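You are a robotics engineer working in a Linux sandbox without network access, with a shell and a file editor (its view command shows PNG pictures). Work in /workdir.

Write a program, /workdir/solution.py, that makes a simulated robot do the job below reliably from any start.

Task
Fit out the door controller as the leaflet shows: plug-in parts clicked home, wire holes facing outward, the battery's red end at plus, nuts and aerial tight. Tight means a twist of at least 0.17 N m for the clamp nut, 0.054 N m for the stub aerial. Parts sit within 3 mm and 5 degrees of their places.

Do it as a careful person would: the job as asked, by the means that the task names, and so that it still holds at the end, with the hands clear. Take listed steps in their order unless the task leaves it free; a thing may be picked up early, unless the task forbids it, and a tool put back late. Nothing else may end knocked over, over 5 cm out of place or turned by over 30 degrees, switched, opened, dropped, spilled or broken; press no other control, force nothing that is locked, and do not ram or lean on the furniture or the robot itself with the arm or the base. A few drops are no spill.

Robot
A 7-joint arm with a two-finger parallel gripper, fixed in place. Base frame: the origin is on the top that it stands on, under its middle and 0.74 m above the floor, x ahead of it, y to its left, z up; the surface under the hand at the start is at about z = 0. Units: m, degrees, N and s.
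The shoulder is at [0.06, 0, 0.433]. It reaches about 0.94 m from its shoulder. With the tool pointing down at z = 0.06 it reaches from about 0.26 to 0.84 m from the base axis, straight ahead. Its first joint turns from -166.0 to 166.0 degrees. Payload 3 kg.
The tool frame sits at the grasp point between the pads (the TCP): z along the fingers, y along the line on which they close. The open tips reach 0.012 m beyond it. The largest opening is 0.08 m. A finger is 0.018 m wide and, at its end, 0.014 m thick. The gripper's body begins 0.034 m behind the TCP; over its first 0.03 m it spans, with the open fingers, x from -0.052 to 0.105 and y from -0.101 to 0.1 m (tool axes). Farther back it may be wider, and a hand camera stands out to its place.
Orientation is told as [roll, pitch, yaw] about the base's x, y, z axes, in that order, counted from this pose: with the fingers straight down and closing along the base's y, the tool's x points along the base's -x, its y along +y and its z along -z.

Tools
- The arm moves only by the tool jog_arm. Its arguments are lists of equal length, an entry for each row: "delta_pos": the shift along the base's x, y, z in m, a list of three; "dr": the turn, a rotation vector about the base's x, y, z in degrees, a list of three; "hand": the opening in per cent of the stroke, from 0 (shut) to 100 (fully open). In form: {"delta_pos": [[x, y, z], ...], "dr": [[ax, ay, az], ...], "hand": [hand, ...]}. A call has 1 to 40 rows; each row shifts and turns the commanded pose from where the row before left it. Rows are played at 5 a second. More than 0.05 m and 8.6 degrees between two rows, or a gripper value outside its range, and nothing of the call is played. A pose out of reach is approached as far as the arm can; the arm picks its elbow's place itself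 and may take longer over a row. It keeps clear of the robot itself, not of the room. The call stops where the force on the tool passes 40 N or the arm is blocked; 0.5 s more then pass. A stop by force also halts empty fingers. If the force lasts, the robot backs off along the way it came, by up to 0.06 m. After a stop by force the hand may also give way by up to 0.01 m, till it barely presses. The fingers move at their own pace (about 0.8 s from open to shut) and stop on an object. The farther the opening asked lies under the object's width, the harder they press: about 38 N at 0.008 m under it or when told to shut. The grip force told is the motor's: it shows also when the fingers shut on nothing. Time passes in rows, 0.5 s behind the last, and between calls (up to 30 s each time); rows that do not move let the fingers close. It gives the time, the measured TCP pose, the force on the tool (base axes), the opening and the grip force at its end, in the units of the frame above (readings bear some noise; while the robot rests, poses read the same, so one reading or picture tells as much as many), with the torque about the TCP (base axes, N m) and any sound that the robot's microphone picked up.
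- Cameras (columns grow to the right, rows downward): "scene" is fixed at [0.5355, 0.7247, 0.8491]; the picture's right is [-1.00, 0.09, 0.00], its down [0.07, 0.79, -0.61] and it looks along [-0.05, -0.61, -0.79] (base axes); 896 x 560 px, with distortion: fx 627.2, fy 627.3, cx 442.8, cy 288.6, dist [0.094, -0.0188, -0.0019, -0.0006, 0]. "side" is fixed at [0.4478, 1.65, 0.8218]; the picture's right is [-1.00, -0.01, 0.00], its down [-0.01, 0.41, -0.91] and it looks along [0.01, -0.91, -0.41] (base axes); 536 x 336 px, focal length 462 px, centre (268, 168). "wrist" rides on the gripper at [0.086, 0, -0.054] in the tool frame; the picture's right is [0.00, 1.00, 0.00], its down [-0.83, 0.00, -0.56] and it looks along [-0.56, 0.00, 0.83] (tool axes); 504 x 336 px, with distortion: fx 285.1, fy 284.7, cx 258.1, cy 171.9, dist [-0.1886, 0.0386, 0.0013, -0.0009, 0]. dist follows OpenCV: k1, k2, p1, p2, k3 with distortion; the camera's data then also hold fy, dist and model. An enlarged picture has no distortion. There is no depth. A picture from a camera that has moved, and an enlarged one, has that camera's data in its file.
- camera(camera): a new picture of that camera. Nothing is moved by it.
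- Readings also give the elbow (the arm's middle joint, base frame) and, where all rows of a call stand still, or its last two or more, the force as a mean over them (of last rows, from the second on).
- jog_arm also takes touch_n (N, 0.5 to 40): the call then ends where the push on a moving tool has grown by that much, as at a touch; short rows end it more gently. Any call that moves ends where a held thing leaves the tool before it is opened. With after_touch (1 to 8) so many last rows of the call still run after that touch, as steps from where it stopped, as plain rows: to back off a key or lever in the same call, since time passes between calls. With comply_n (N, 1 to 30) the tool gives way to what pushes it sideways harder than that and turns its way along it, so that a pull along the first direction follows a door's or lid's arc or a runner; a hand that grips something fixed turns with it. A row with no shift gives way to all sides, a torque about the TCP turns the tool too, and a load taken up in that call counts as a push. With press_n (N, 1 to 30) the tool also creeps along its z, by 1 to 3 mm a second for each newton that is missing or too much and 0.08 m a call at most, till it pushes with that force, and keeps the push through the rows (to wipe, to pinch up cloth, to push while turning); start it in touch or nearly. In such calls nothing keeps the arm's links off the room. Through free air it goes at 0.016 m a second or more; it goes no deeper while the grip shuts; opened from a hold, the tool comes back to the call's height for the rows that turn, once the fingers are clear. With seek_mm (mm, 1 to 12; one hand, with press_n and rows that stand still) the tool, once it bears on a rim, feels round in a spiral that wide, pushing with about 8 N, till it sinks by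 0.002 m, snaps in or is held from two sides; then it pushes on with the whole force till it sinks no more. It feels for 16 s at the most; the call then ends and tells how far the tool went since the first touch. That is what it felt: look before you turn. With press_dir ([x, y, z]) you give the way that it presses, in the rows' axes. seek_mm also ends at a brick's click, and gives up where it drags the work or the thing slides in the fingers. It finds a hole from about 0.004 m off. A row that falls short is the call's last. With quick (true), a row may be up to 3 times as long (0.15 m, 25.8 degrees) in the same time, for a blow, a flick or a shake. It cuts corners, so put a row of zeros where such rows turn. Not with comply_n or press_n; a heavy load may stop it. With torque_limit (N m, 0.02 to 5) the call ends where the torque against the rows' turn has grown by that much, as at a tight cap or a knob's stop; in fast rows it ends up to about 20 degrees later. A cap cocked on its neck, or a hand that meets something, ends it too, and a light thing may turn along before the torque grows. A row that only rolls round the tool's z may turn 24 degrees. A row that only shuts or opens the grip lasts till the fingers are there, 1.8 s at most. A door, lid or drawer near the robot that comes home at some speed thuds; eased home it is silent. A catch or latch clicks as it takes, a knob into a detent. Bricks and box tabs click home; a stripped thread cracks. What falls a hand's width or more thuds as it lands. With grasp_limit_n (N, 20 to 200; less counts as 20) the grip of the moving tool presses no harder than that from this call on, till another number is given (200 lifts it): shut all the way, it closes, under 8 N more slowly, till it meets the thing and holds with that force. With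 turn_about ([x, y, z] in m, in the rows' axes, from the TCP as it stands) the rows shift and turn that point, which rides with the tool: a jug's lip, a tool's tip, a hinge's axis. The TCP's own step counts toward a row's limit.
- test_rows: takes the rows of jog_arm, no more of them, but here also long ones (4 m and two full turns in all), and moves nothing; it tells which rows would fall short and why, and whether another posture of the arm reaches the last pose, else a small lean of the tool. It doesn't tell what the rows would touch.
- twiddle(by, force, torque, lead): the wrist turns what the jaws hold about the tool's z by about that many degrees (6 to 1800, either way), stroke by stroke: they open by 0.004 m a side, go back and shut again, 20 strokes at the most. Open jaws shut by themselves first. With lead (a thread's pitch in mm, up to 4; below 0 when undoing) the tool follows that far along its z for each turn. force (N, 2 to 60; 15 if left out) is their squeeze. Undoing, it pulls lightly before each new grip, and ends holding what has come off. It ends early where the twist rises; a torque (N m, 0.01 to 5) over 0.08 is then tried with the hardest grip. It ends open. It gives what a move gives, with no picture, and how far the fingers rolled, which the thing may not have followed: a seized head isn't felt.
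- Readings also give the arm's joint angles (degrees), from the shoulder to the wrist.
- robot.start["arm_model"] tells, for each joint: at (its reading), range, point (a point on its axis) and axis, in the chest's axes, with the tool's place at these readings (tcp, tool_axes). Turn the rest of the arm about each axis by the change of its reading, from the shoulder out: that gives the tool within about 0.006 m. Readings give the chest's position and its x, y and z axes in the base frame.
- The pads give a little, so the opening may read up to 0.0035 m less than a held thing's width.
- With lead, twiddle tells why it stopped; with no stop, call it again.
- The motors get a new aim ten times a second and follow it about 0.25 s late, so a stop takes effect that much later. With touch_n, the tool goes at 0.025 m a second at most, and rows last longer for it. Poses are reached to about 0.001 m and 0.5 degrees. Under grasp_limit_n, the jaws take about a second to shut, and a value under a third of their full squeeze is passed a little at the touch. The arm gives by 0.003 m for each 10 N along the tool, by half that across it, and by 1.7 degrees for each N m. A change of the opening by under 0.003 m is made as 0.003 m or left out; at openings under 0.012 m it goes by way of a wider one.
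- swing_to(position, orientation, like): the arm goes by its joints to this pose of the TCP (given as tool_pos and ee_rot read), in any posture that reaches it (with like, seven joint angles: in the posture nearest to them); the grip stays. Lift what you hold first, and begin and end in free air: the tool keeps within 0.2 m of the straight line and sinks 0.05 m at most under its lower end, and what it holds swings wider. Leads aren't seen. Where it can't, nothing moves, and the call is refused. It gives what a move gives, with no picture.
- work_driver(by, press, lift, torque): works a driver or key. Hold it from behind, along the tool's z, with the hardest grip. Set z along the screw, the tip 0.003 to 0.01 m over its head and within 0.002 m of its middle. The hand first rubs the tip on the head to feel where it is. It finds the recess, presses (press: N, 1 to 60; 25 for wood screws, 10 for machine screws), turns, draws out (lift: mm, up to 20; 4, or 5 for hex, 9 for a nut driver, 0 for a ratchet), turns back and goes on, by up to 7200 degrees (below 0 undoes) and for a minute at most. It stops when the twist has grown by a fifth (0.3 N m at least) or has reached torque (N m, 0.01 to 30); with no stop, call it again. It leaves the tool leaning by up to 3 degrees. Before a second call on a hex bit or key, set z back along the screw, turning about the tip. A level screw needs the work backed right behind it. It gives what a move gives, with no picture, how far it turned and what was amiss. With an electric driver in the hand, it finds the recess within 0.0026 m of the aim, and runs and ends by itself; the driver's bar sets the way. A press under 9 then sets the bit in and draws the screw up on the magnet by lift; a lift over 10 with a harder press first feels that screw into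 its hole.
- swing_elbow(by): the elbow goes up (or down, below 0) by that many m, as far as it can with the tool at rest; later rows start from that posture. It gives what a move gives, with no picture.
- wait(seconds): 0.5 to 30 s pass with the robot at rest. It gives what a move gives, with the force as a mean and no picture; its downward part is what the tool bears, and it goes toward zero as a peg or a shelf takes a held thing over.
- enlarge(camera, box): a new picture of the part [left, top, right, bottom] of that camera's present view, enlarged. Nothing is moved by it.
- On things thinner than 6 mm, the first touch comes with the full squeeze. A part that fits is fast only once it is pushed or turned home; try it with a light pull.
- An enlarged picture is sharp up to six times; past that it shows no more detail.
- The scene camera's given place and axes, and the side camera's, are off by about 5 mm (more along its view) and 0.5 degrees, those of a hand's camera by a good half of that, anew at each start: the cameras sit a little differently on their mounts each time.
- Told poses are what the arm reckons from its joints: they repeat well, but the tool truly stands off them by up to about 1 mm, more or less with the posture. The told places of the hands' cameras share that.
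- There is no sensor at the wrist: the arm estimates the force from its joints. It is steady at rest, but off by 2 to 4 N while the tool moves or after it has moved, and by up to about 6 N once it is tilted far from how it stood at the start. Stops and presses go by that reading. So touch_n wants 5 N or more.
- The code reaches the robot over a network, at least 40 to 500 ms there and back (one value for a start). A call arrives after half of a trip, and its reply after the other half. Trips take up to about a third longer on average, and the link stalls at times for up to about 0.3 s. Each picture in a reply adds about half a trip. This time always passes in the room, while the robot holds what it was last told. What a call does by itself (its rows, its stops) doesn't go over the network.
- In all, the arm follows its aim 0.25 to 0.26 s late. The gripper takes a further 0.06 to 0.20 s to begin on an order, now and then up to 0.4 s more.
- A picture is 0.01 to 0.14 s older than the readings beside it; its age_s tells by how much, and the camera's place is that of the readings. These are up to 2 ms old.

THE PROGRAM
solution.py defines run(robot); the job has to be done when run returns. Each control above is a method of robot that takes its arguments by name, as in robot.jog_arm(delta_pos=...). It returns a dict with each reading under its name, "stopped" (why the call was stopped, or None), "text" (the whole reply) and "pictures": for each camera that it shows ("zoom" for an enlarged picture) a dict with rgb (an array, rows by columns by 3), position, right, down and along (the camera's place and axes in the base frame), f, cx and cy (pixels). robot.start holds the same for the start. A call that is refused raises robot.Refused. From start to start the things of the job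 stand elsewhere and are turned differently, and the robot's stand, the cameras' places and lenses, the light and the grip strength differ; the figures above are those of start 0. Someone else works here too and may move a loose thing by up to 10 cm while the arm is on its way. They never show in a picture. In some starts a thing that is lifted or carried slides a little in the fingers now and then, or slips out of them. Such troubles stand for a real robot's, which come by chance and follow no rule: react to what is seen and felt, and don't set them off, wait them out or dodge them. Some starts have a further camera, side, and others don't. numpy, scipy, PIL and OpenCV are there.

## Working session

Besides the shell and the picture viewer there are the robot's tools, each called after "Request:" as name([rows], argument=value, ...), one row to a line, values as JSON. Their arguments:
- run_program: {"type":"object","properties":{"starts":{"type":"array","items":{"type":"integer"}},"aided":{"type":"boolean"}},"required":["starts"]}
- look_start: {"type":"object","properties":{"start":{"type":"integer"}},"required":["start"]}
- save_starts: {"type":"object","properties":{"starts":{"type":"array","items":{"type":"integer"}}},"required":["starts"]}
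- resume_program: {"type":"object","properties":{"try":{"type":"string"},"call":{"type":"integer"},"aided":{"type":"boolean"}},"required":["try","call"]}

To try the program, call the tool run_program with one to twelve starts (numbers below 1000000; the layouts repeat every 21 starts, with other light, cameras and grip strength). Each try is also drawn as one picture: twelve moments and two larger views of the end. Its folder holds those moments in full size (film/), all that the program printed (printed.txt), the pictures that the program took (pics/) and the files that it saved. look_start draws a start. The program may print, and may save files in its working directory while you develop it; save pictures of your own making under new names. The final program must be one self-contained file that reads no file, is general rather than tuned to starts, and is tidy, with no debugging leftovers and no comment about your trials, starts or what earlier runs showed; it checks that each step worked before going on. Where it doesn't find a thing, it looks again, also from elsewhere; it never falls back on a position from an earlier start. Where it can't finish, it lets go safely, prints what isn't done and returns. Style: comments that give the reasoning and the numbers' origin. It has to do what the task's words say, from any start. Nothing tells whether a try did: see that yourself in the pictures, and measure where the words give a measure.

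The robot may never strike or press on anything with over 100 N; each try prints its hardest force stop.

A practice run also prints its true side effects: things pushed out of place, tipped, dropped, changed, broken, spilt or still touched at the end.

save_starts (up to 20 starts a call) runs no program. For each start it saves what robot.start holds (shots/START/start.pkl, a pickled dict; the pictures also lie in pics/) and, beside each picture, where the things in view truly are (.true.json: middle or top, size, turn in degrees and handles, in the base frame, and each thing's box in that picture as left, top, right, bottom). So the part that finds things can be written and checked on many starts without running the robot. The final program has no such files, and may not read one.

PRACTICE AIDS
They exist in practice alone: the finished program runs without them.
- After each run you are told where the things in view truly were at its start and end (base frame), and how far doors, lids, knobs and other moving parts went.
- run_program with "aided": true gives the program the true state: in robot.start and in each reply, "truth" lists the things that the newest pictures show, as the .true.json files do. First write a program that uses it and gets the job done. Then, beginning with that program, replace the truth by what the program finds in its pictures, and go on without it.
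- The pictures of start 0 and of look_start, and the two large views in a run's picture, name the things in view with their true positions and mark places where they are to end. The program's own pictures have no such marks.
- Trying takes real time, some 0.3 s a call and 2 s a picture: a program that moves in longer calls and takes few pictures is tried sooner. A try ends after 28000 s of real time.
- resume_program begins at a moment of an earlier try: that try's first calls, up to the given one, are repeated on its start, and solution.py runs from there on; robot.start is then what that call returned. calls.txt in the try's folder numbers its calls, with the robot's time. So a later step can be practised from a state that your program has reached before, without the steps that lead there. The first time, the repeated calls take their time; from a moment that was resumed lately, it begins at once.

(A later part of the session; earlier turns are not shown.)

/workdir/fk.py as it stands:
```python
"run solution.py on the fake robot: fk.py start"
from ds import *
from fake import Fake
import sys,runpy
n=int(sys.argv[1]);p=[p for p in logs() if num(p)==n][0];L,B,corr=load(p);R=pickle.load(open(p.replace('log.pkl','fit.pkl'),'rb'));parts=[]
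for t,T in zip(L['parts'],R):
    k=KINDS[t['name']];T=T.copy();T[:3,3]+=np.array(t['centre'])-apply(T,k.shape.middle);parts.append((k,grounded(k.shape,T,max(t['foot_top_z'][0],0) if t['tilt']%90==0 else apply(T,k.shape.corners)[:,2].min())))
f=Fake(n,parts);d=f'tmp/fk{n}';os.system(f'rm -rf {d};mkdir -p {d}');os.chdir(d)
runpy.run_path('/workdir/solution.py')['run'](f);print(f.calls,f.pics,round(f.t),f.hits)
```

View /workdir/v/m1.png

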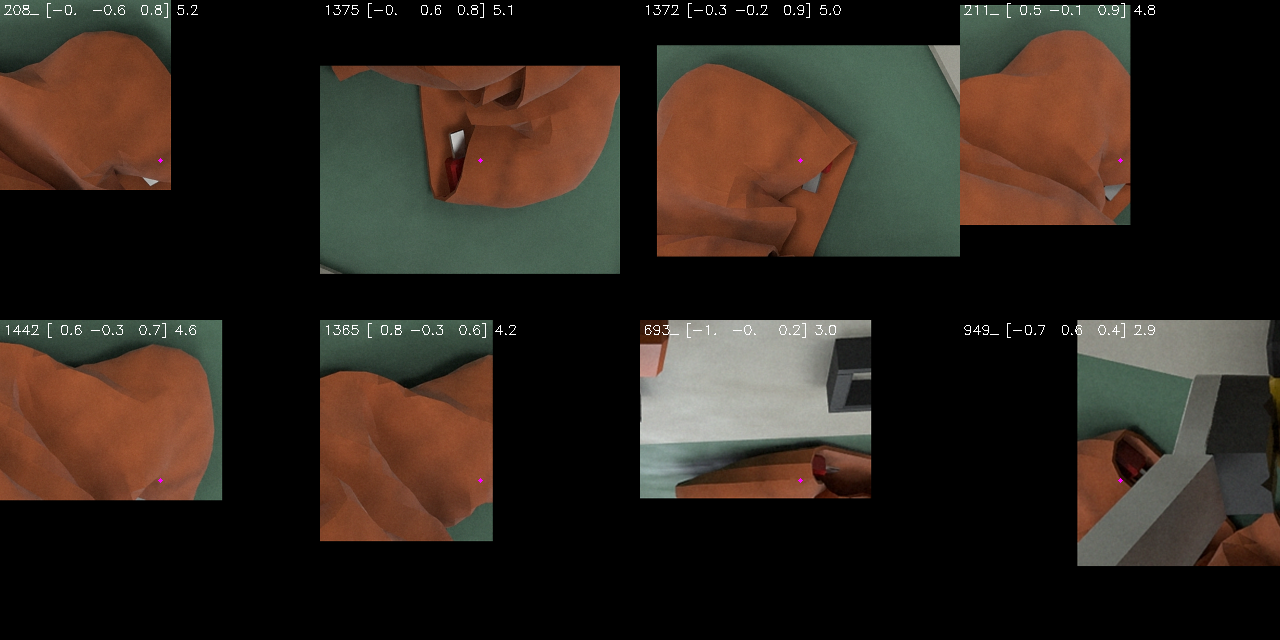

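```bash
cd /workdir && ls && ls src && wc -l src/*.py && cat mk.sh snap.sh fk.sh
```

```text
ba.py
bak
dbg.py
devlib.py
ds.py
dv.py
e1.py
e2.py
e3.py
e4.py
fake.py
fk.py
fk.sh
lg.py
mk.sh
mont.py
ortho.py
pics
runs
shots
snap.sh
solution.py
src
st1.py
start0
sub.py
t1.py
t10.py
t11.py
t12.py
t13.py
t14.py
t15.py
t16.py
t17.py
t18.py
t19.py
t2.py
t20.py
t21.py
t22.py
t23.py
t24.py
t25.py
t26.py
t27.py
t28.py
t29.py
t3.py
t30.py
t31.py
t32.py
t33.py
t34.py
t35.py
t36.py
t37.py
t38.py
t39.py
t4.py
t40.py
t41.py
t42.py
t43.py
t44.py
t45.py
t46.py
t47.py
t48.py
t49.py
t5.py
t50.py
t51.py
t52.py
t53.py
t54.py
t55.py
t56.py
t57.py
t58.py
t6.py
t7.py
t8.py
t9.py
tmp
truth.py
v
x_first.py
x_late.py
x_stock.py
a_geometry.py
b_models.py
c_vision.py
d_kinematics.py
e_room.py
f_arm.py
g_board.py
h_parts.py
i_table.py
j_bench.py
k_plan.py
m_job.py
   197 src/a_geometry.py
   149 src/b_models.py
   135 src/c_vision.py
   108 src/d_kinematics.py
   176 src/e_room.py
   188 src/f_arm.py
   122 src/g_board.py
   222 src/h_parts.py
   106 src/i_table.py
   235 src/j_bench.py
   245 src/k_plan.py
   433 src/m_job.py
  2316 total
#!/bin/bash
cat src/*.py "$@" > solution.py
#!/bin/bash
d=bak/$(date +%d_%H%M%S)_$1; mkdir -p $d; cp -r src $d/; echo $d
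#!/bin/bash
cd /workdir; export OMP_NUM_THREADS=1 OPENBLAS_NUM_THREADS=1; ./mk.sh dbg.py $EXTRA
for n in "$@"; do (timeout 1500 python3 fk.py $n 2>&1 | tail -5) & done; wait
```

```bash
cd /workdir && cat src/j_bench.py
```

```text
# ---------------------------------------------------------------- knowing where everything is

# How far a nut or the aerial has been screwed on.
OFF, LOOSE, SNUG, TIGHT = range(4)


class Part:
    """One part of the job: its seat in the board's frame, and its pose T if that is known, else the place to look first."""

    def __init__(self, kind, seat, entry):
        self.kind, self.seat, self.entry = kind, pose(np.array(seat) * MM), entry * MM
        self.T, self.last, self.screwed, self.fitted = None, None, OFF, False

    def lose(self, point):
        self.T, self.last = None, point

    @property
    def middle(self):
        return apply(self.T, self.kind.shape.middle)


class Bench:
    """Finds the board, trues the camera on the chassis, and keeps track of the parts."""

    # Free moves keep 20 mm over this height, and so pass over any small part, wherever it may have been moved to.
    LID = 0.028

    def __init__(self, arm):
        self.arm, self.parts = arm, [Part(*step) for step in STEPS]
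        self.board, wide = find_board(arm)
        self.leaflet, self.white = find_leaflet(wide, self.board), whiteness(wide, self.board)
        self.bare = Room(arm.joints, self.board[:3, 3], self.fixed())
        self.table, self.heap = table_and_clutter(wide, self.white, self.board, self.bare)
        views = self.survey(self.bare.with_things((), 0.16))
        self.map_clutter(wide + views)
        self.true_up()
        for view in wide + views:
            view.T = view.told @ arm.correction
        self.leaflet, self.white = find_leaflet(wide + views, self.board), whiteness(views, self.board)
        self.bare = Room(arm.joints, self.board[:3, 3], self.fixed())
        self.map_clutter(wide + views)
        self.glances = self.glance(views)

    def fixed(self):
        return [(BOARD, self.board), (CHASSIS, self.board), (LEAFLET, self.leaflet), (PEDESTAL, pose())]

    def others(self, but=()):
        return [(part.kind.shape, part.T) for part in self.parts if part.T is not None and part not in but]

    def room(self, but=(), lid=0.0):
        return self.cluttered.with_things(self.others(but), lid)

    def transit(self, but=()):
        """The room for free moves; while a tall part is missing, it may stand anywhere."""
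        tall = [BOARD_TOP * MM + part.kind.shape.size[2] for part in self.parts if part.T is None and part not in but]
        return self.room(but, max([self.LID] + tall))

    def on_plan(self, plan, points):
        """The values of a plan at points of the table."""
        cell = ((apply(inv(self.board), points) - CELLS[0, 0])[..., :2] / CELL).round().astype(int)
        return plan[cell[..., 1].clip(0, plan.shape[0] - 1), cell[..., 0].clip(0, plan.shape[1] - 1)]

    def map_clutter(self, views):
        self.table, self.heap = table_and_clutter(views, self.white, self.board, self.bare)
        heap = self.on_plan(heaped(self.heap) * ndimage.binary_dilation(self.table, disc(0.06)), self.bare.spots(2))
        self.cluttered = self.bare.with_things(())
        self.cluttered.heights[:] = np.maximum(self.bare.heights, np.kron(heap / Room.UNIT, np.ones((2, 2))))

    def glance(self, views):
        return [Glance(view, self.white, self.board, self.fixed(), self.bare) for view in views]

    def survey(self, room, shift=0.0):
        """Pictures of the table, taken until the part of it round the board has been seen about twice."""
        grid = apply(self.board, CELLS)
        wanted = (np.abs(CELLS[..., 0]) < 0.52) & (np.abs(CELLS[..., 1] + 0.02) < 0.27) & (self.heap == 0) & (self.bare.height(grid, 8) < 0.016)
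        need, views = 1.0 * wanted, []
        for _ in range(9):
            pull = cv2.GaussianBlur(need, (0, 0), 0.07 / CELL) * wanted
            if pull.max() < 0.06:
                break
            target = grid.reshape(-1, 3)[pull.argmax()] + shift * self.board[:3, 0]
            if self.arm.look_at(room, target, 0.4, steepest=20) or self.arm.look_at(room, target, 0.4):
                views += self.arm.quarters()
                need = np.maximum(need - np.minimum(np.max([sight(view, grid, self.bare) for view in views[-4:]], 0), 0.7), 0)
            need *= 1 - 0.6 * (np.linalg.norm(grid - target, axis=-1) < 0.1)
        return views

    def true_up(self):
        """Looks at the chassis from all round, which gives its pose and the camera's to some tenths of a mm."""
        arm, room, stations = self.arm, self.transit(), []
        middle = apply(self.board, [-0.02, 0, 0.02])

        def note():
            stations.append((arm.q, [arm.photo(apply(self.board, [x, 0, 0.02]), 0.06) for x in (-0.085, 0.01, 0.095)]))

        for _ in range(7):
            earlier = [Z] + [views[0].eye - middle for _, views in stations[-4:]]
            if (arm.look_at(room, middle, 0.24, earlier, 30, rolls=[views[0].T[:3, 0] for _, views in stations[-1:]])
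                    or arm.look_at(room, middle, 0.24, earlier[-1:], 18)):
                note()
        # While only the last joint turns, the arm's own error stays the same, and the camera circles the tool's true axis.
        found, cost = room.reach(pose(middle + Z * 0.11) @ np.array([pose(R=spin(2, yaw) @ DOWN) for yaw in range(0, 360, 15)]))
        circles = np.where(np.arange(7) < 6, found[np.isfinite(cost), None], np.array([[-165], [-45], [75]]))
        for q in circles[(cost[np.isfinite(cost)] + (room.arm_gap(circles) < 0.01).sum(1)).argmin()] if len(circles) else ():
            if arm.travel(room, arm.joints.chain(q)[0], q):
                note()
        if len(stations) < 3:
            raise Trouble('the chassis cannot be seen from enough sides')
        self.board, arm.correction = calibrate(self.board, stations, arm.correction, arm.joints)

    def as_seen(self, T, shape, views, blockers):
        """A pose on the board or the chassis, moved to where views from the arm's present posture show that shape."""
        # What the arm reckons of its pose is off by up to 1 mm, differently in each posture.
        prior = self.board, belief(0.7, 0.15, 0.15)
        return refine(shape, self.board, views, (1.2, 1, 0.8, 0.6, 0.4, 0.3, 0.3, 0.25), prior, blockers)[0] @ inv(self.board) @ T

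    def nest(self, part):
        """The pose of the nest that the part stands in, or None."""
        nests = [self.board @ pose(np.array([x, y, BOARD_TOP]) * MM) for kind, x, y, *_ in NESTS if kind is part.kind]
        return next((T for T in nests if apart(T, part.T)[0] < 0.004 and turned_apart(part.kind, T, part.T) < 12), None)

    def levels(self, point):
        """The heights on which a part near a point may rest."""
        near = self.bare.height(point + np.array(list(itertools.product(np.arange(-20, 21, 4), np.arange(-20, 21, 4), [0]))) * MM)
        low, high = near.min(), min(near.max(), 0.028)
        return np.linspace(low, high, int(np.ceil(max(high - low, 0) / 0.005)) + 1)

    def study(self, part, point, reach, rivals=(), seat=None):
        """Looks at a place from two to four sides. Tells whether the part is there, and then notes how it lies.

        rivals are other kinds of part that might be taken for it. With a seat, it is looked for standing in that.
        """
        arm, kind, room, views = self.arm, part.kind, self.transit([part]), []
        things, part.T = self.fixed() + self.others([part]), None
        # The part itself may be standing on end.
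        room.lid = max(room.lid, point[2] + kind.shape.size.max() / 2 - 0.02)

        def guesses(sort):
            if seat is None:
                return lying_near(sort, point, self.levels(point), reach)
            return [seat], np.outer(np.arange(0, part.entry, 1.5 * MM), Z)

        # Pale paint looks much like the board.
        least_paint = -0.15 if kind.pale or kind is CARD else 0.25
        for count in (2, 3, 4):
            while len(views) < count:
                earlier = [view.eye - point for view in views]
                if not (arm.look_at(room, point, 0.22, earlier, 40) or arm.look_at(room, point, 0.25, earlier, 12)):
                    break
                views.append(arm.photo(point, 1.3 * kind.shape.radius + reach))
            if not views:
                return False
            T, score, lead, (edges, paint) = interpret(kind, views, self.white, things, *guesses(kind))
            # A part shows half or more of its edges. Glare or a mirrored colour can spoil its paint, which more edges make up for.
            margin = edges - 0.42 + min((paint - least_paint) / 3 - 0.02, 0)
            if margin > 0.08 and lead > 20 * len(views) or len(views) < count or margin < -0.12:
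                break
            point = apply(T, kind.shape.middle)
        if margin > 0 and all(interpret(rival, views, self.white, things, *guesses(rival))[1] < score for rival in rivals):
            part.T = T
        return part.T is not None

    def off_seat(self, part):
        """How far a part is beside its seat and above it (m), and turned from it (degrees)."""
        seat = self.board @ part.seat
        offset = part.middle - apply(seat, part.kind.shape.middle)
        angle = np.degrees(np.arccos(min(part.T[2, 2], 1))) if part.kind.same is ALL_ROUND else turned_apart(part.kind, part.T, seat)
        return np.hypot(*offset[:2]), offset[2], angle

    def likely(self):
        """Where a part can lie. Past the table's rim the floor shows, and rims of cloth look like many things."""
        possible = ndimage.binary_erosion(self.table, disc(0.04)) & (self.heap < 0.02) & (self.bare.height(apply(self.board, CELLS)) < 0.09)
        return possible * np.where(ndimage.binary_dilation(self.heap > 0, disc(0.03)), 0.5, 1)

    def search(self, part, glances, tries):
        """Studies the places in the glances that look most like the part."""
        grid = apply(self.board, CELLS)
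        plan = trace(part.kind, glances, self.others([part]), self.likely())
        # A nest hides the outline of a pale part that stands in it, so there any sign counts double.
        for kind, x, y, *_ in NESTS:
            plan *= 1 + (kind is part.kind) * (np.hypot(CELLS[..., 0] - x * MM, CELLS[..., 1] - y * MM) < 0.01)
        alike = {RED_FUSE, PURPLE_FUSE} if part.kind in (RED_FUSE, PURPLE_FUSE) else {GREY_PLUG, RADIO, CLAMP} if part.kind.pale else set()
        rivals = alike & {other.kind for other in self.parts if not other.fitted} - {part.kind}
        for _ in range(tries):
            if plan.max() < 0.03:
                break
            point = grid.reshape(-1, 3)[plan.argmax()]
            point = np.r_[point[:2], self.levels(point).mean() + part.kind.shape.size.min() / 2]
            if self.study(part, point, 0.015 if part.kind is not AERIAL else 0.027, rivals):
                return True
            plan *= np.linalg.norm((grid - point)[..., :2], axis=-1) > 0.012 + 0.4 * part.kind.shape.radius
        return False

    def take_stock(self):
        """Finds the parts, the gaudy and the big ones first: each one found makes the others easier to tell."""
        order = [BLUE_PLUG, GREEN_PLUG, PURPLE_FUSE, RELAY, ORANGE_PLUG, BATTERY, RED_FUSE, NUT, CARD, CLAMP, RADIO, AERIAL, GREY_PLUG]
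        for tries in (2, 5):
            for part in sorted(self.parts, key=lambda part: order.index(part.kind)):
                if part.T is None:
                    self.search(part, self.glances, tries)

    def find_again(self, part):
        """Finds a part: in its seat if it was last near that, then round its last place, then anywhere on the table."""
        arm, seat = self.arm, self.board @ part.seat
        middle = apply(seat, part.kind.shape.middle)
        if part.last is not None:
            if np.linalg.norm((part.last - middle)[:2]) < 0.04 and self.study(part, middle, 0.008, seat=seat):
                return True
            point = np.r_[part.last[:2], 0.02]
            arm.jaws(STROKE)
            if arm.look_at(self.transit(), point, 0.36, steepest=20) or arm.look_at(self.transit(), point, 0.36):
                if self.search(part, self.glance(arm.quarters()), 3):
                    return True
        return any(self.search(part, self.glance(self.survey(self.transit(), shift)), 6) for shift in (0.0, 0.06))

    def avoid(self, point):
        """Keeps away from a place where the hand met something that is not known."""
        self.cluttered.stamp(box(0, 0, 30, 30, 0, point[2] / MM, 'dark'), pose(point * [1, 1, 0]))

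    def open_spots(self, room, near, count=3):
        """Level, bare places with much room round them, in easy reach and not far from a point."""
        spots = room.spots(5)
        z = spots[..., 2].astype(np.float32)
        level = ndimage.maximum_filter(z, 13) - ndimage.minimum_filter(z, 13) < MM
        room_round = np.minimum(ndimage.distance_transform_edt(z < 0.02) * 0.005, 0.12)
        out = np.linalg.norm(spots[..., :2] - self.arm.joints.shoulder[:2], axis=-1)
        score = room_round - 0.6 * np.maximum(np.abs(out - 0.48) - 0.07, 0) - 0.06 * np.linalg.norm(spots - near, axis=-1)
        score[~(level & (z < 0.009) & self.on_plan(ndimage.binary_erosion(self.table, disc(0.14)), spots))] = -9
        chosen = []
        for _ in range(count):
            chosen.append(spots.reshape(-1, 3)[score.argmax()])
            score[np.linalg.norm(spots - chosen[-1], axis=-1) < 0.09] = -9
        return chosen
```

```bash
cd /workdir && cat src/m_job.py
```

```text
# ---------------------------------------------------------------- handling the parts

def judge(kind, T, view, white, things):
    """A function that tells for poses near T the share of a part's edges that a view shows. Paint is no help in the hand's shade."""
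    sheet = Sheet(view, white, things, kind.shape, apply(T, kind.shape.middle))
    sheet.blur(0.4)
    return lambda U: sheet.shares(sheet.probes(U, things), U)[0]


class Hold:
    """A part between the pads, and its pose T in the tool's frame.

    One picture tells little about the distance from the camera, so T comes from where the part lay when it was
    taken. Later pictures are only compared with the first one, to see whether it has slid since.
    """

    def __init__(self, bench, part, squarely):
        arm = self.arm = bench.arm
        self.bench, self.part, self.kind, self.width, self.seen = bench, part, part.kind, arm.opening, None
        # Whether the part may be fast in its seat, and so must not be lifted.
        self.fast = part.screwed > OFF
        shape, lay = self.kind.shape, inv(arm.T) @ part.T
        # Shutting has turned the part's faces to the pads and centred it between them.
        across = pose(R=upright(Y))
        self.T = inv(across) @ righted(self.kind, across @ lay)
        self.T[1, 3] -= apply(self.T, shape.middle)[1]
        arm.load = np.vstack([apply(T, np.vstack([shape.corners[::3], shape.skin[0][::5]])) for T in (lay, self.T)])
        if squarely:
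            view = self.photo()
            self.T = self.fit(view, self.T, (0.3, 0.3, 0.3, 0.7, 0.7, 0.7), (1, 0.8, 0.6, 0.4, 0.3, 0.3))
            self.seen = self.fit(view, self.T, (1, 0.3, 1, 1, 2, 1), (0.6, 0.4, 0.3, 0.25, 0.2, 0.2))

    @property
    def grasp(self):
        return inv(self.T)

    @property
    def things(self):
        return self.bench.fixed() + self.bench.others([self.part])

    def photo(self):
        return self.arm.photo(apply(self.arm.T @ self.T, self.kind.shape.middle), self.kind.shape.radius + 0.008)

    def fit(self, view, T, doubt=(2, 0.3, 2, 1, 6, 1), sigmas=(1.5, 1.2, 1, 0.8, 0.6, 0.4, 0.3, 0.25, 0.2, 0.2)):
        """doubt is in mm and degrees, in the tool's axes: the pads fix the part across the jaws, along them it can slide and turn."""
        tool = self.arm.T
        axes = np.kron(np.eye(2), tool[:3, :3])
        prior = axes @ np.diag((np.array(doubt) * np.repeat([MM, np.pi / 180], 3)) ** -2.0) @ axes.T
        return inv(tool) @ refine(self.kind.shape, tool @ T, [view], sigmas, (tool @ T, prior), self.things)[0]

    def check(self):
        """Looks whether the part has slid between the pads, and follows it. Tells whether its pose is known."""
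        if self.seen is None:
            return False
        view, tool = self.photo(), self.arm.T
        share = judge(self.kind, tool @ self.seen, view, self.bench.white, self.things)
        edges = share(tool @ self.seen)
        # A part that sits still shows 0.6 of its edges or more. It slides the way of gravity, or turns between the pads.
        down = unit(-tool[2, :3] * [1, 0, 1])
        starts = itertools.product((0, 3, 6), (0, -12, 12)) if edges < 0.6 else [(0, 0)]
        tries = [self.fit(view, pose(down * slid * MM, turn(Y, angle)) @ self.seen) for slid, angle in starts]
        better = [share(tool @ T) for T in tries]
        # Other light alone moves the fit by up to 1 mm, from one edge of a bevel to the other, but gains little by it.
        if max(better) > edges + 0.12:
            seen, edges = tries[np.argmax(better)], max(better)
            self.T, self.seen = seen @ inv(self.seen) @ self.T, seen
        return edges >= 0.3


class Job:
    """The leaflet's steps, each made of looking, taking, turning the part over where needed, and fitting it."""

    # Places to try where a part misses its seat (mm): along the camera's view, which is the least sure, and across it.
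    PECKS = ((0, 0), (1.5, 0), (-1.5, 0), (0, 1.3), (0, -1.3), (3, 0), (-3, 0))
    # Within this height of its home, a plug-in part is past its socket's bevelled rim.
    MOUTH = 0.005
    # The least twist that the task counts as tight (N m), and the thread's pitch (mm).
    THREADS = {NUT: (0.17, 1.0), AERIAL: (0.054, 0.7)}

    def __init__(self, arm):
        self.arm, self.bench, self.hold = arm, Bench(arm), None
        # The opening that the jaws last shut from, and so can go back to.
        self.loose = STROKE

    def transit(self):
        return self.bench.transit([self.hold.part] if self.hold else [])

    def hover(self, T):
        """Goes to a place straight above the TCP pose T, in a posture from which the arm can sink to it."""
        arm, room = self.arm, self.transit()
        height = max(0.03, arm.headroom(room, T))
        if not any(arm.travel(room, shifted(T, Z * height), q) for q in self.bench.room().approach(T, height, arm.q)):
            raise Trouble('no way for the arm')

    def come_down(self, T, force=8):
        """Sideways till the hand is over T, then down to it. Gives the height that is left."""
        over = shifted(T, Z * (self.arm.aim[2, 3] - T[2, 3]))
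        if self.arm.slide(over, 0.04):
            raise Trouble(f'stopped: {self.arm.stopped}')
        return self.arm.sink(T, force)

    def look_again(self, part, views, wary):
        """Checks with one more picture that the part lies as it did, and refines its pose."""
        bench, kind = self.bench, part.kind
        things = bench.fixed() + bench.others([part])
        views.append(self.arm.photo(part.middle, kind.shape.radius + 0.01))
        prior = np.diag(np.r_[2 * MM, 2 * MM, 0.4 * MM, np.radians([0.8, 0.8, 3])] ** -2.0)
        T = refine(kind.shape, part.T, views, (1.5, 1.2, 1, 0.8, 0.6, 0.5, 0.4, 0.3, 0.3), (part.T, prior), things)[0]
        # A low camera may have a neighbour in its way.
        in_sight = len(kind.shape.visible(T, views[-1], things)) > 0.5 * len(kind.shape.visible(T, views[-1]))
        # A part in its place shows half of its edges or more, the dark and thin card a third.
        if in_sight and judge(kind, T, views[-1], bench.white, things)(T) < (0.4 if wary and kind is not CARD else 0.22):
            part.lose(part.middle)
            raise Trouble('the part is not where it was')
        nest = bench.nest(part) if kind is CARD else None
        if nest is not None:
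            # Seen edge on, the card shows its place along its length and its height to 2 mm; its nest shows them to 0.5 mm.
            nest = bench.as_seen(nest, BOARD, views, bench.others())
            T = shifted(T, nest[:3, :3] @ (-apply(inv(nest), T[:3, 3]) * [1, 0, 1]))
        part.T = T

    def centre(self, part, move):
        """Shuts the jaws on a nut crosswise, if there is room. Once taken it is then on the tool's axis, and turns without wobbling."""
        arm, hand, room = self.arm, self.arm.aim, self.bench.room([part])
        for sense in (1, -1):
            turns = np.outer(sense * np.arange(0, 91, 10), np.eye(7)[6])
            sweep = hand @ np.array([pose(R=R) for R in spin(2, turns[:, 6])])
            if (arm.joints.low[6] + 8 < arm.q[6] + 90 * sense < arm.joints.high[6] - 8 and room.arm_gap(arm.q + turns).min() > 0.008
                    and np.isfinite(crowding(room, sweep, move.width, move.opening)).all()):
                if not arm.slide(sweep[-1], touch_n=10):
                    arm.jaws(move.width - 0.003)
                    arm.jaws(move.opening)
                arm.slide(hand)
                part.T = shifted(part.T, (hand[:3, 3] - part.middle) * [1, 1, 0])
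                return

    def take(self, part, move, wary):
        """Shuts the jaws on the part. Unless wary, a poor likeness in the last pictures is enough."""
        arm, kind, views = self.arm, part.kind, []
        arm.jaws(move.opening)
        self.hover(move.hand)
        # From here on the part is described in the same way as the move does.
        part.T = planned = move.hand @ inv(move.grasp)
        self.look_again(part, views, wary)
        change = level(part.T @ inv(planned))[:3, :3]
        shift = (part.middle - apply(planned, kind.shape.middle)) * [1, 1, 0]
        left = self.come_down(pose(move.hand[:3, 3] + shift, change @ move.hand[:3, :3]), 7)
        if arm.stopped:
            arm.slide(shifted(arm.aim, Z * 0.5 * MM))
        if left > 0.003:
            part.lose(part.middle)
            raise Trouble('the fingers met something above the part')
        self.look_again(part, views, wary)
        if kind is NUT and move.seats and not part.screwed and part.T[2, 2] > 0.998:
            self.centre(part, move)
        self.loose = move.opening
        arm.jaws(0)
        # The pads' give makes the opening read up to 3.5 mm less than the part is wide.
        least, most = (move.width, move.width + 0.002) if move.goal is not None else (kind.shape.size.min(), move.opening - 0.002)
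        if not max(least - 0.004, 0.002) < arm.opening < most:
            part.lose(part.middle)
            raise Trouble('the jaws missed the part')
        self.hold = Hold(self.bench, part, move.goal is not None)
        part.lose(part.middle)

    def let_go(self, slack):
        """Opens the jaws a little, and rises clear."""
        arm, hold = self.arm, self.hold
        arm.load, self.hold = np.zeros((0, 3)), None
        hold.part.lose(apply(arm.T @ hold.T, hold.kind.shape.middle))
        if hold.part.fitted:
            hold.part.T = self.bench.board @ hold.part.seat
        arm.jaws(max(spread(hold.width + MM, slack), arm.asked))
        arm.rise(self.bench.room([hold.part], hold.part.last[2] + hold.kind.shape.size.max() / 2 - 0.015), 0.02)

    def parking(self):
        """A TCP pose that sets the part on open ground about as it is held, and the ground's height."""
        arm, room = self.arm, self.bench.room()
        lean = np.degrees(np.arcsin(arm.T[2, 0]))
        points = np.vstack([fingers(arm.opening, FINGER.corners) + MM * Z, arm.load])
        hands, grounds, costs = [], [], []
        for (rank, spot), share, yaw in itertools.product(enumerate(self.bench.open_spots(room, arm.T[:3, 3])), (1, 0.6, 0.3, 0), range(0, 360, 30)):
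            R = spin(2, yaw) @ spin(1, lean * share) @ DOWN
            hands.append(pose(spot - Z * (points @ R[2]).min(), R))
            grounds.append(spot[2])
            costs.append(0.1 * rank + abs(lean) * (1 - share) / 30)
        hands = np.array(hands)
        costs += crowding(room, hands, arm.opening, spread(arm.opening, TAKING)) + room.reach(hands, arm.q)[1]
        return hands[costs.argmin()], grounds[costs.argmin()]

    def put(self, move=None):
        """Lays the part on open ground, as the move has it or else just as it is held, and looks how it has settled."""
        arm, hold = self.arm, self.hold
        shape = hold.kind.shape
        arm.rise(self.transit(), 0.02)
        T, ground = (move.goal @ move.grasp, apply(move.goal, shape.corners)[:, 2].min()) if move else self.parking()
        self.hover(T)
        doubt = 0.008
        if move and hold.check():
            # If the part has turned between the pads, the hand makes up for as much of that as the table lets it.
            room, hand = self.bench.room(), T
            error = np.degrees(difference(move.goal, hand @ hold.T)[3:] @ hand[:3, 1])
            for R in [turn(hand[:3, 1], error * share) for share in (1, 0.6, 0.3, 0)] + [upright(-hand[:3, 2])]:
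                T = grounded(shape, pose(hand[:3, 3], R @ hand[:3, :3]) @ hold.T, ground) @ hold.grasp
                if np.isfinite(crowding(room, shifted(T, Z * MM)[None], hold.width, spread(hold.width, TAKING))[0]):
                    break
            doubt = 0.003
        left = self.come_down(shifted(T, Z * doubt), 6) + doubt
        if not arm.stopped:
            left = arm.sink(shifted(T, -Z * doubt), 5, 0.008) - doubt
        if left > doubt + 0.003:
            self.bench.avoid(apply(arm.T @ hold.T, shape.middle))
            raise Trouble('something is in the way of the part')
        arm.slide(shifted(arm.aim, Z * 0.4 * MM))
        self.let_go(TAKING)
        self.bench.study(hold.part, hold.part.last, 0.015)

    def line_up(self, seat):
        """Brings the part close over its seat, and measures both from there. Gives the seat as seen."""
        arm, bench, hold = self.arm, self.bench, self.hold
        arm.rise(self.transit(), 0.02)
        self.hover(seat @ hold.grasp)
        self.check_hold(seat)
        if self.come_down(shifted(seat @ hold.grasp, Z * (hold.part.entry + 0.008))) > 0.003:
            raise Trouble('something is in the way of the part')
        self.check_hold(seat)
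        views = [arm.photo(seat[:3, 3], radius) for radius in (0.03, 0.07)]
        return bench.as_seen(seat, CHASSIS, views, bench.others() + [(hold.kind.shape, arm.T @ hold.T)])

    def check_hold(self, seat):
        """Makes sure that the part, as it is held now, can still go into its seat."""
        hold, room = self.hold, self.bench.room()
        known = hold.check()
        T = shifted(seat @ hold.grasp, Z * 0.002)[None]
        free = np.isfinite(crowding(room, T, hold.width, spread(hold.width, LEAVING - MM)) + room.reach(T)[1])[0]
        on_axis = hold.T[2, 2] < -np.cos(np.radians(3)) and np.hypot(*hold.grasp[:2, 3]) < 1.5 * MM
        if not (known and free and (on_axis or hold.kind.fixing != 'screw')):
            raise Trouble('the part has slid too far between the pads')

    def push_home(self, T, firmly):
        """Pushes the part down till the hand is at T. Tells whether it is home, or a nut or the aerial on its thread."""
        arm, part = self.arm, self.hold.part
        if part.kind.fixing == 'screw':
            # On its thread's tip a part stands 4 mm lower than on the stud's top.
            return arm.push(T, 6) < part.entry - 0.0027
        if part.kind.fixing == 'lay':
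            left = arm.push(T, 10)
            return left < 0.002 or left < part.entry - 0.002 and arm.push(T, 20) < 0.002
        arm.clicked = False
        for force in (14, 24, 34, 45):
            clicked, left = arm.clicked, arm.push(T, force)
            # The click can come 2 mm before the end, and then one more push follows it.
            if clicked or arm.clicked and left < 0.8 * MM:
                break
            # Only a part that has found the socket's mouth gets the full force; on the rim that would turn it between the pads.
            if not arm.clicked and (left > part.entry + 0.002 or force > 20 and left > self.MOUTH and not firmly):
                break
        return arm.clicked

    def enter(self, seat, firmly):
        """Gets the part home or onto its thread, trying round about where it misses. Gives the seat as felt."""
        arm, hold = self.arm, self.hold
        for along, across in self.PECKS:
            side = unit((seat @ hold.grasp)[:3, 1] * [1, 1, 0])
            tried = shifted(seat, (along * np.cross(Z, side) + across * side) * MM)
            home = tried @ hold.grasp
            arm.slide(shifted(home, Z * max(arm.aim[2, 3] - home[2, 3], hold.part.entry + 0.002)), touch_n=10)
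            if self.push_home(home, firmly and not along and not across):
                return tried
            jammed = hold.kind.fixing == 'click' and arm.T[2, 3] - home[2, 3] < self.MOUTH
            out = max(home[2, 3] + hold.part.entry, arm.T[2, 3]) + 0.003
            # Anywhere else the card would fall flat, so it is left standing in its slot to be taken afresh.
            if jammed and hold.kind is CARD or not arm.lift(out - arm.aim[2, 3]):
                self.let_go(LEAVING)
                raise Trouble('the part is stuck')
            if jammed:
                raise Trouble('the part has given way between the pads')
            self.check_hold(seat)
        raise Trouble('the part does not go in')

    def due(self, part):
        """How far to screw a part on for now.

        A nut that bears on one end of the clamp tips it over the battery's edge, off the other stud's thread or hard
        against the other nut. So the two are done up by turns, neither more than one step ahead.
        """
        return min([TIGHT] + [other.screwed + 1 for other in self.bench.parts if other.kind is part.kind and other is not part])

    def screw(self, seat):
        """Turns the part down its thread as far as is due."""
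        arm, hold, due = self.arm, self.hold, self.due(self.hold.part)
        least, pitch = self.THREADS[hold.kind]
        home = seat[:3, 3] + Z * hold.grasp[2, 3]
        left, arm.load, arm.asked = arm.T[2, 3] - home[2], np.zeros((0, 3)), spread(hold.width, 0.012)
        hold.part.screwed = LOOSE
        # The hand wanders as it works, so it is set true after every two turns. Loose is about two turns short of the end.
        for _ in range(round(left / 0.002) - 1 if due == LOOSE else 6):
            # Once the fingers have rolled past the thread's end, they slip: then they grip harder, and less twist has to do.
            slipping = left < -1.5 * pitch * MM
            torque = least * (0.47 if due < TIGHT else 1.25 if slipping else 1.55)
            reply = arm.robot.twiddle(by=720, force=40 if slipping and due == TIGHT else 20, torque=torque, lead=pitch)
            arm.read(reply)
            if arm.opening < 0.002:
                hold.part.screwed = OFF
                raise Slipped('the part fell off its thread')
            left -= pitch * MM * reply.get('fingers rolled', 0) / 360
            arm.slide(pose(home + Z * max(left, 0), upright(-arm.T[:3, 2]) @ arm.T[:3, :3]), touch_n=10)
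            if due > LOOSE and 'rose to the torque' in reply['text'] or due == SNUG and slipping:
                hold.part.screwed = due
                break
            if reply.get('fingers rolled', 0) < 90:
                break

    def seat(self, seat, standing_in, firmly):
        """Fits the held part, which may stand in its seat already."""
        arm, hold = self.arm, self.hold
        part, screws = hold.part, hold.kind.fixing == 'screw'
        above = (arm.T @ hold.T - seat)[2, 3]
        # One that was right down before the push has had its click already.
        if standing_in and (screws or self.push_home(shifted(arm.aim, -Z * above), True) or above < MM):
            seat = shifted(seat, (arm.T @ hold.T - seat)[:3, 3] * [1, 1, 0])
        else:
            seat = self.enter(self.line_up(seat), firmly)
        hold.fast, part.fitted = True, part.kind.fixing == 'click'
        if screws:
            self.screw(seat)
        self.let_go(LEAVING)

    def choose(self, part, shunned, stops):
        """The next move for a part; where it cannot be got at, one that takes a neighbour out of the way."""
        bench = self.bench
        room, room_with, seat = bench.room([part]), bench.room(), bench.board @ part.seat
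        setting = part, room, room_with, seat, stages_for(part.kind, room, bench.board, bench.open_spots(room, seat[:3, 3])), shunned
        move = plan(*setting, stops) or stops < 3 and plan(*setting, 3)
        if not move or reluctance(move.hand[None], shunned)[0] > 1:
            move = snatch(part, room, room_with, shunned) or move
        if move:
            return part, move
        loose = [other for other in bench.parts if other.T is not None and not (other.fitted or other.screwed or other is part)]
        for other in sorted(loose, key=lambda other: np.linalg.norm(other.middle - part.middle))[:3]:
            move = np.linalg.norm(other.middle - part.middle) < 0.13 and snatch(other, bench.room([other]), room_with, shunned)
            if move:
                return other, move
        part.lose(part.middle)
        raise Trouble('there is no way to take the part')

    def recover(self, trouble):
        """Gets the hand free and empty after trouble: what it holds is laid down, never let fall."""
        arm = self.arm
        for attempt in range(4):
            try:
                if self.hold and isinstance(trouble, Slipped):
                    self.hold.part.lose(arm.T[:3, 3])
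                    arm.load, self.hold = np.zeros((0, 3)), None
                    self.loose = 0
                if self.hold is None:
                    if arm.asked == 0:
                        arm.jaws(self.loose)
                    arm.rise(self.transit(), 0.02)
                elif self.hold.fast:
                    self.let_go(LEAVING)
                elif attempt < 2 and 'held back' not in str(trouble):
                    self.put()
                else:
                    arm.sink(shifted(arm.aim, -Z * arm.aim[2, 3]), 6)
                    arm.slide(shifted(arm.aim, Z * 0.5 * MM))
                    self.let_go(LEAVING)
                return
            except (Trouble, arm.robot.Refused) as more:
                trouble = more

    def fit(self, part):
        """Brings one part to its seat, whatever happens to it on the way."""
        bench, shunned, stops, failures = self.bench, [], 3, 0
        for _ in range(16):
            try:
                if part.fitted or part.T is None and not bench.find_again(part):
                    return
                beside, above, angle = bench.off_seat(part)
                standing_in = beside < 0.0025 and above < part.entry - MM and angle < 7
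                part.screwed = part.screwed if standing_in else OFF
                if standing_in and abs(above) < 0.002 and (part.screwed == TIGHT or part.kind.fixing == 'lay' and angle < 3):
                    part.T, part.fitted = bench.board @ part.seat, True
                    return
                if TIGHT > part.screwed >= self.due(part) and above < 0.004:
                    return
                taken, move = self.choose(part, shunned, stops)
                # The hand's pose counts as one to shun until the step at it has worked.
                shunned.append(move.hand)
                self.take(taken, move, not failures)
                if move.goal is None:
                    self.put()
                    shunned, stops = [], 3
                    continue
                shunned[-1] = move.goal @ move.grasp
                if move.seats:
                    self.seat(move.goal, standing_in, failures > 0)
                else:
                    self.put(move)
                    stops = max(stops - 1, 0)
                shunned.pop()
            except (Trouble, self.arm.robot.Refused) as trouble:
                print(f'{part.kind.name}: {trouble}')
                self.recover(trouble)
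                stops, failures = 3, failures + 1

    def work(self):
        """Goes through the leaflet's steps; what would not go in its turn gets a second chance at the end."""
        parts = self.bench.parts
        self.bench.take_stock()
        # The clamp goes onto the battery, and the nuts onto the clamp.
        needs = {CLAMP: BATTERY, NUT: CLAMP}
        # Each nut has two turns before the aerial's: one to get it on, one to tighten it.
        for part in 2 * (parts[:-1] + parts[-3:]):
            if not part.fitted and all(other.fitted for other in parts if other.kind is needs.get(part.kind)):
                self.fit(part)
        self.arm.rise(self.transit(), 0.2 - self.arm.T[2, 3])


def run(robot):
    job = None
    try:
        job = Job(Arm(robot))
        job.work()
    except Exception as trouble:
        # Whatever ends the job, the hand must not be left holding a part.
        print(f'Stopped: {trouble!r}')
        if job:
            job.recover(trouble)
    missing = [part.kind.name for part in job.bench.parts if not part.fitted] if job else [kind.name for kind, *_ in STEPS]
    print('Not done: ' + ', '.join(missing) if missing else 'All parts are fitted.')
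```

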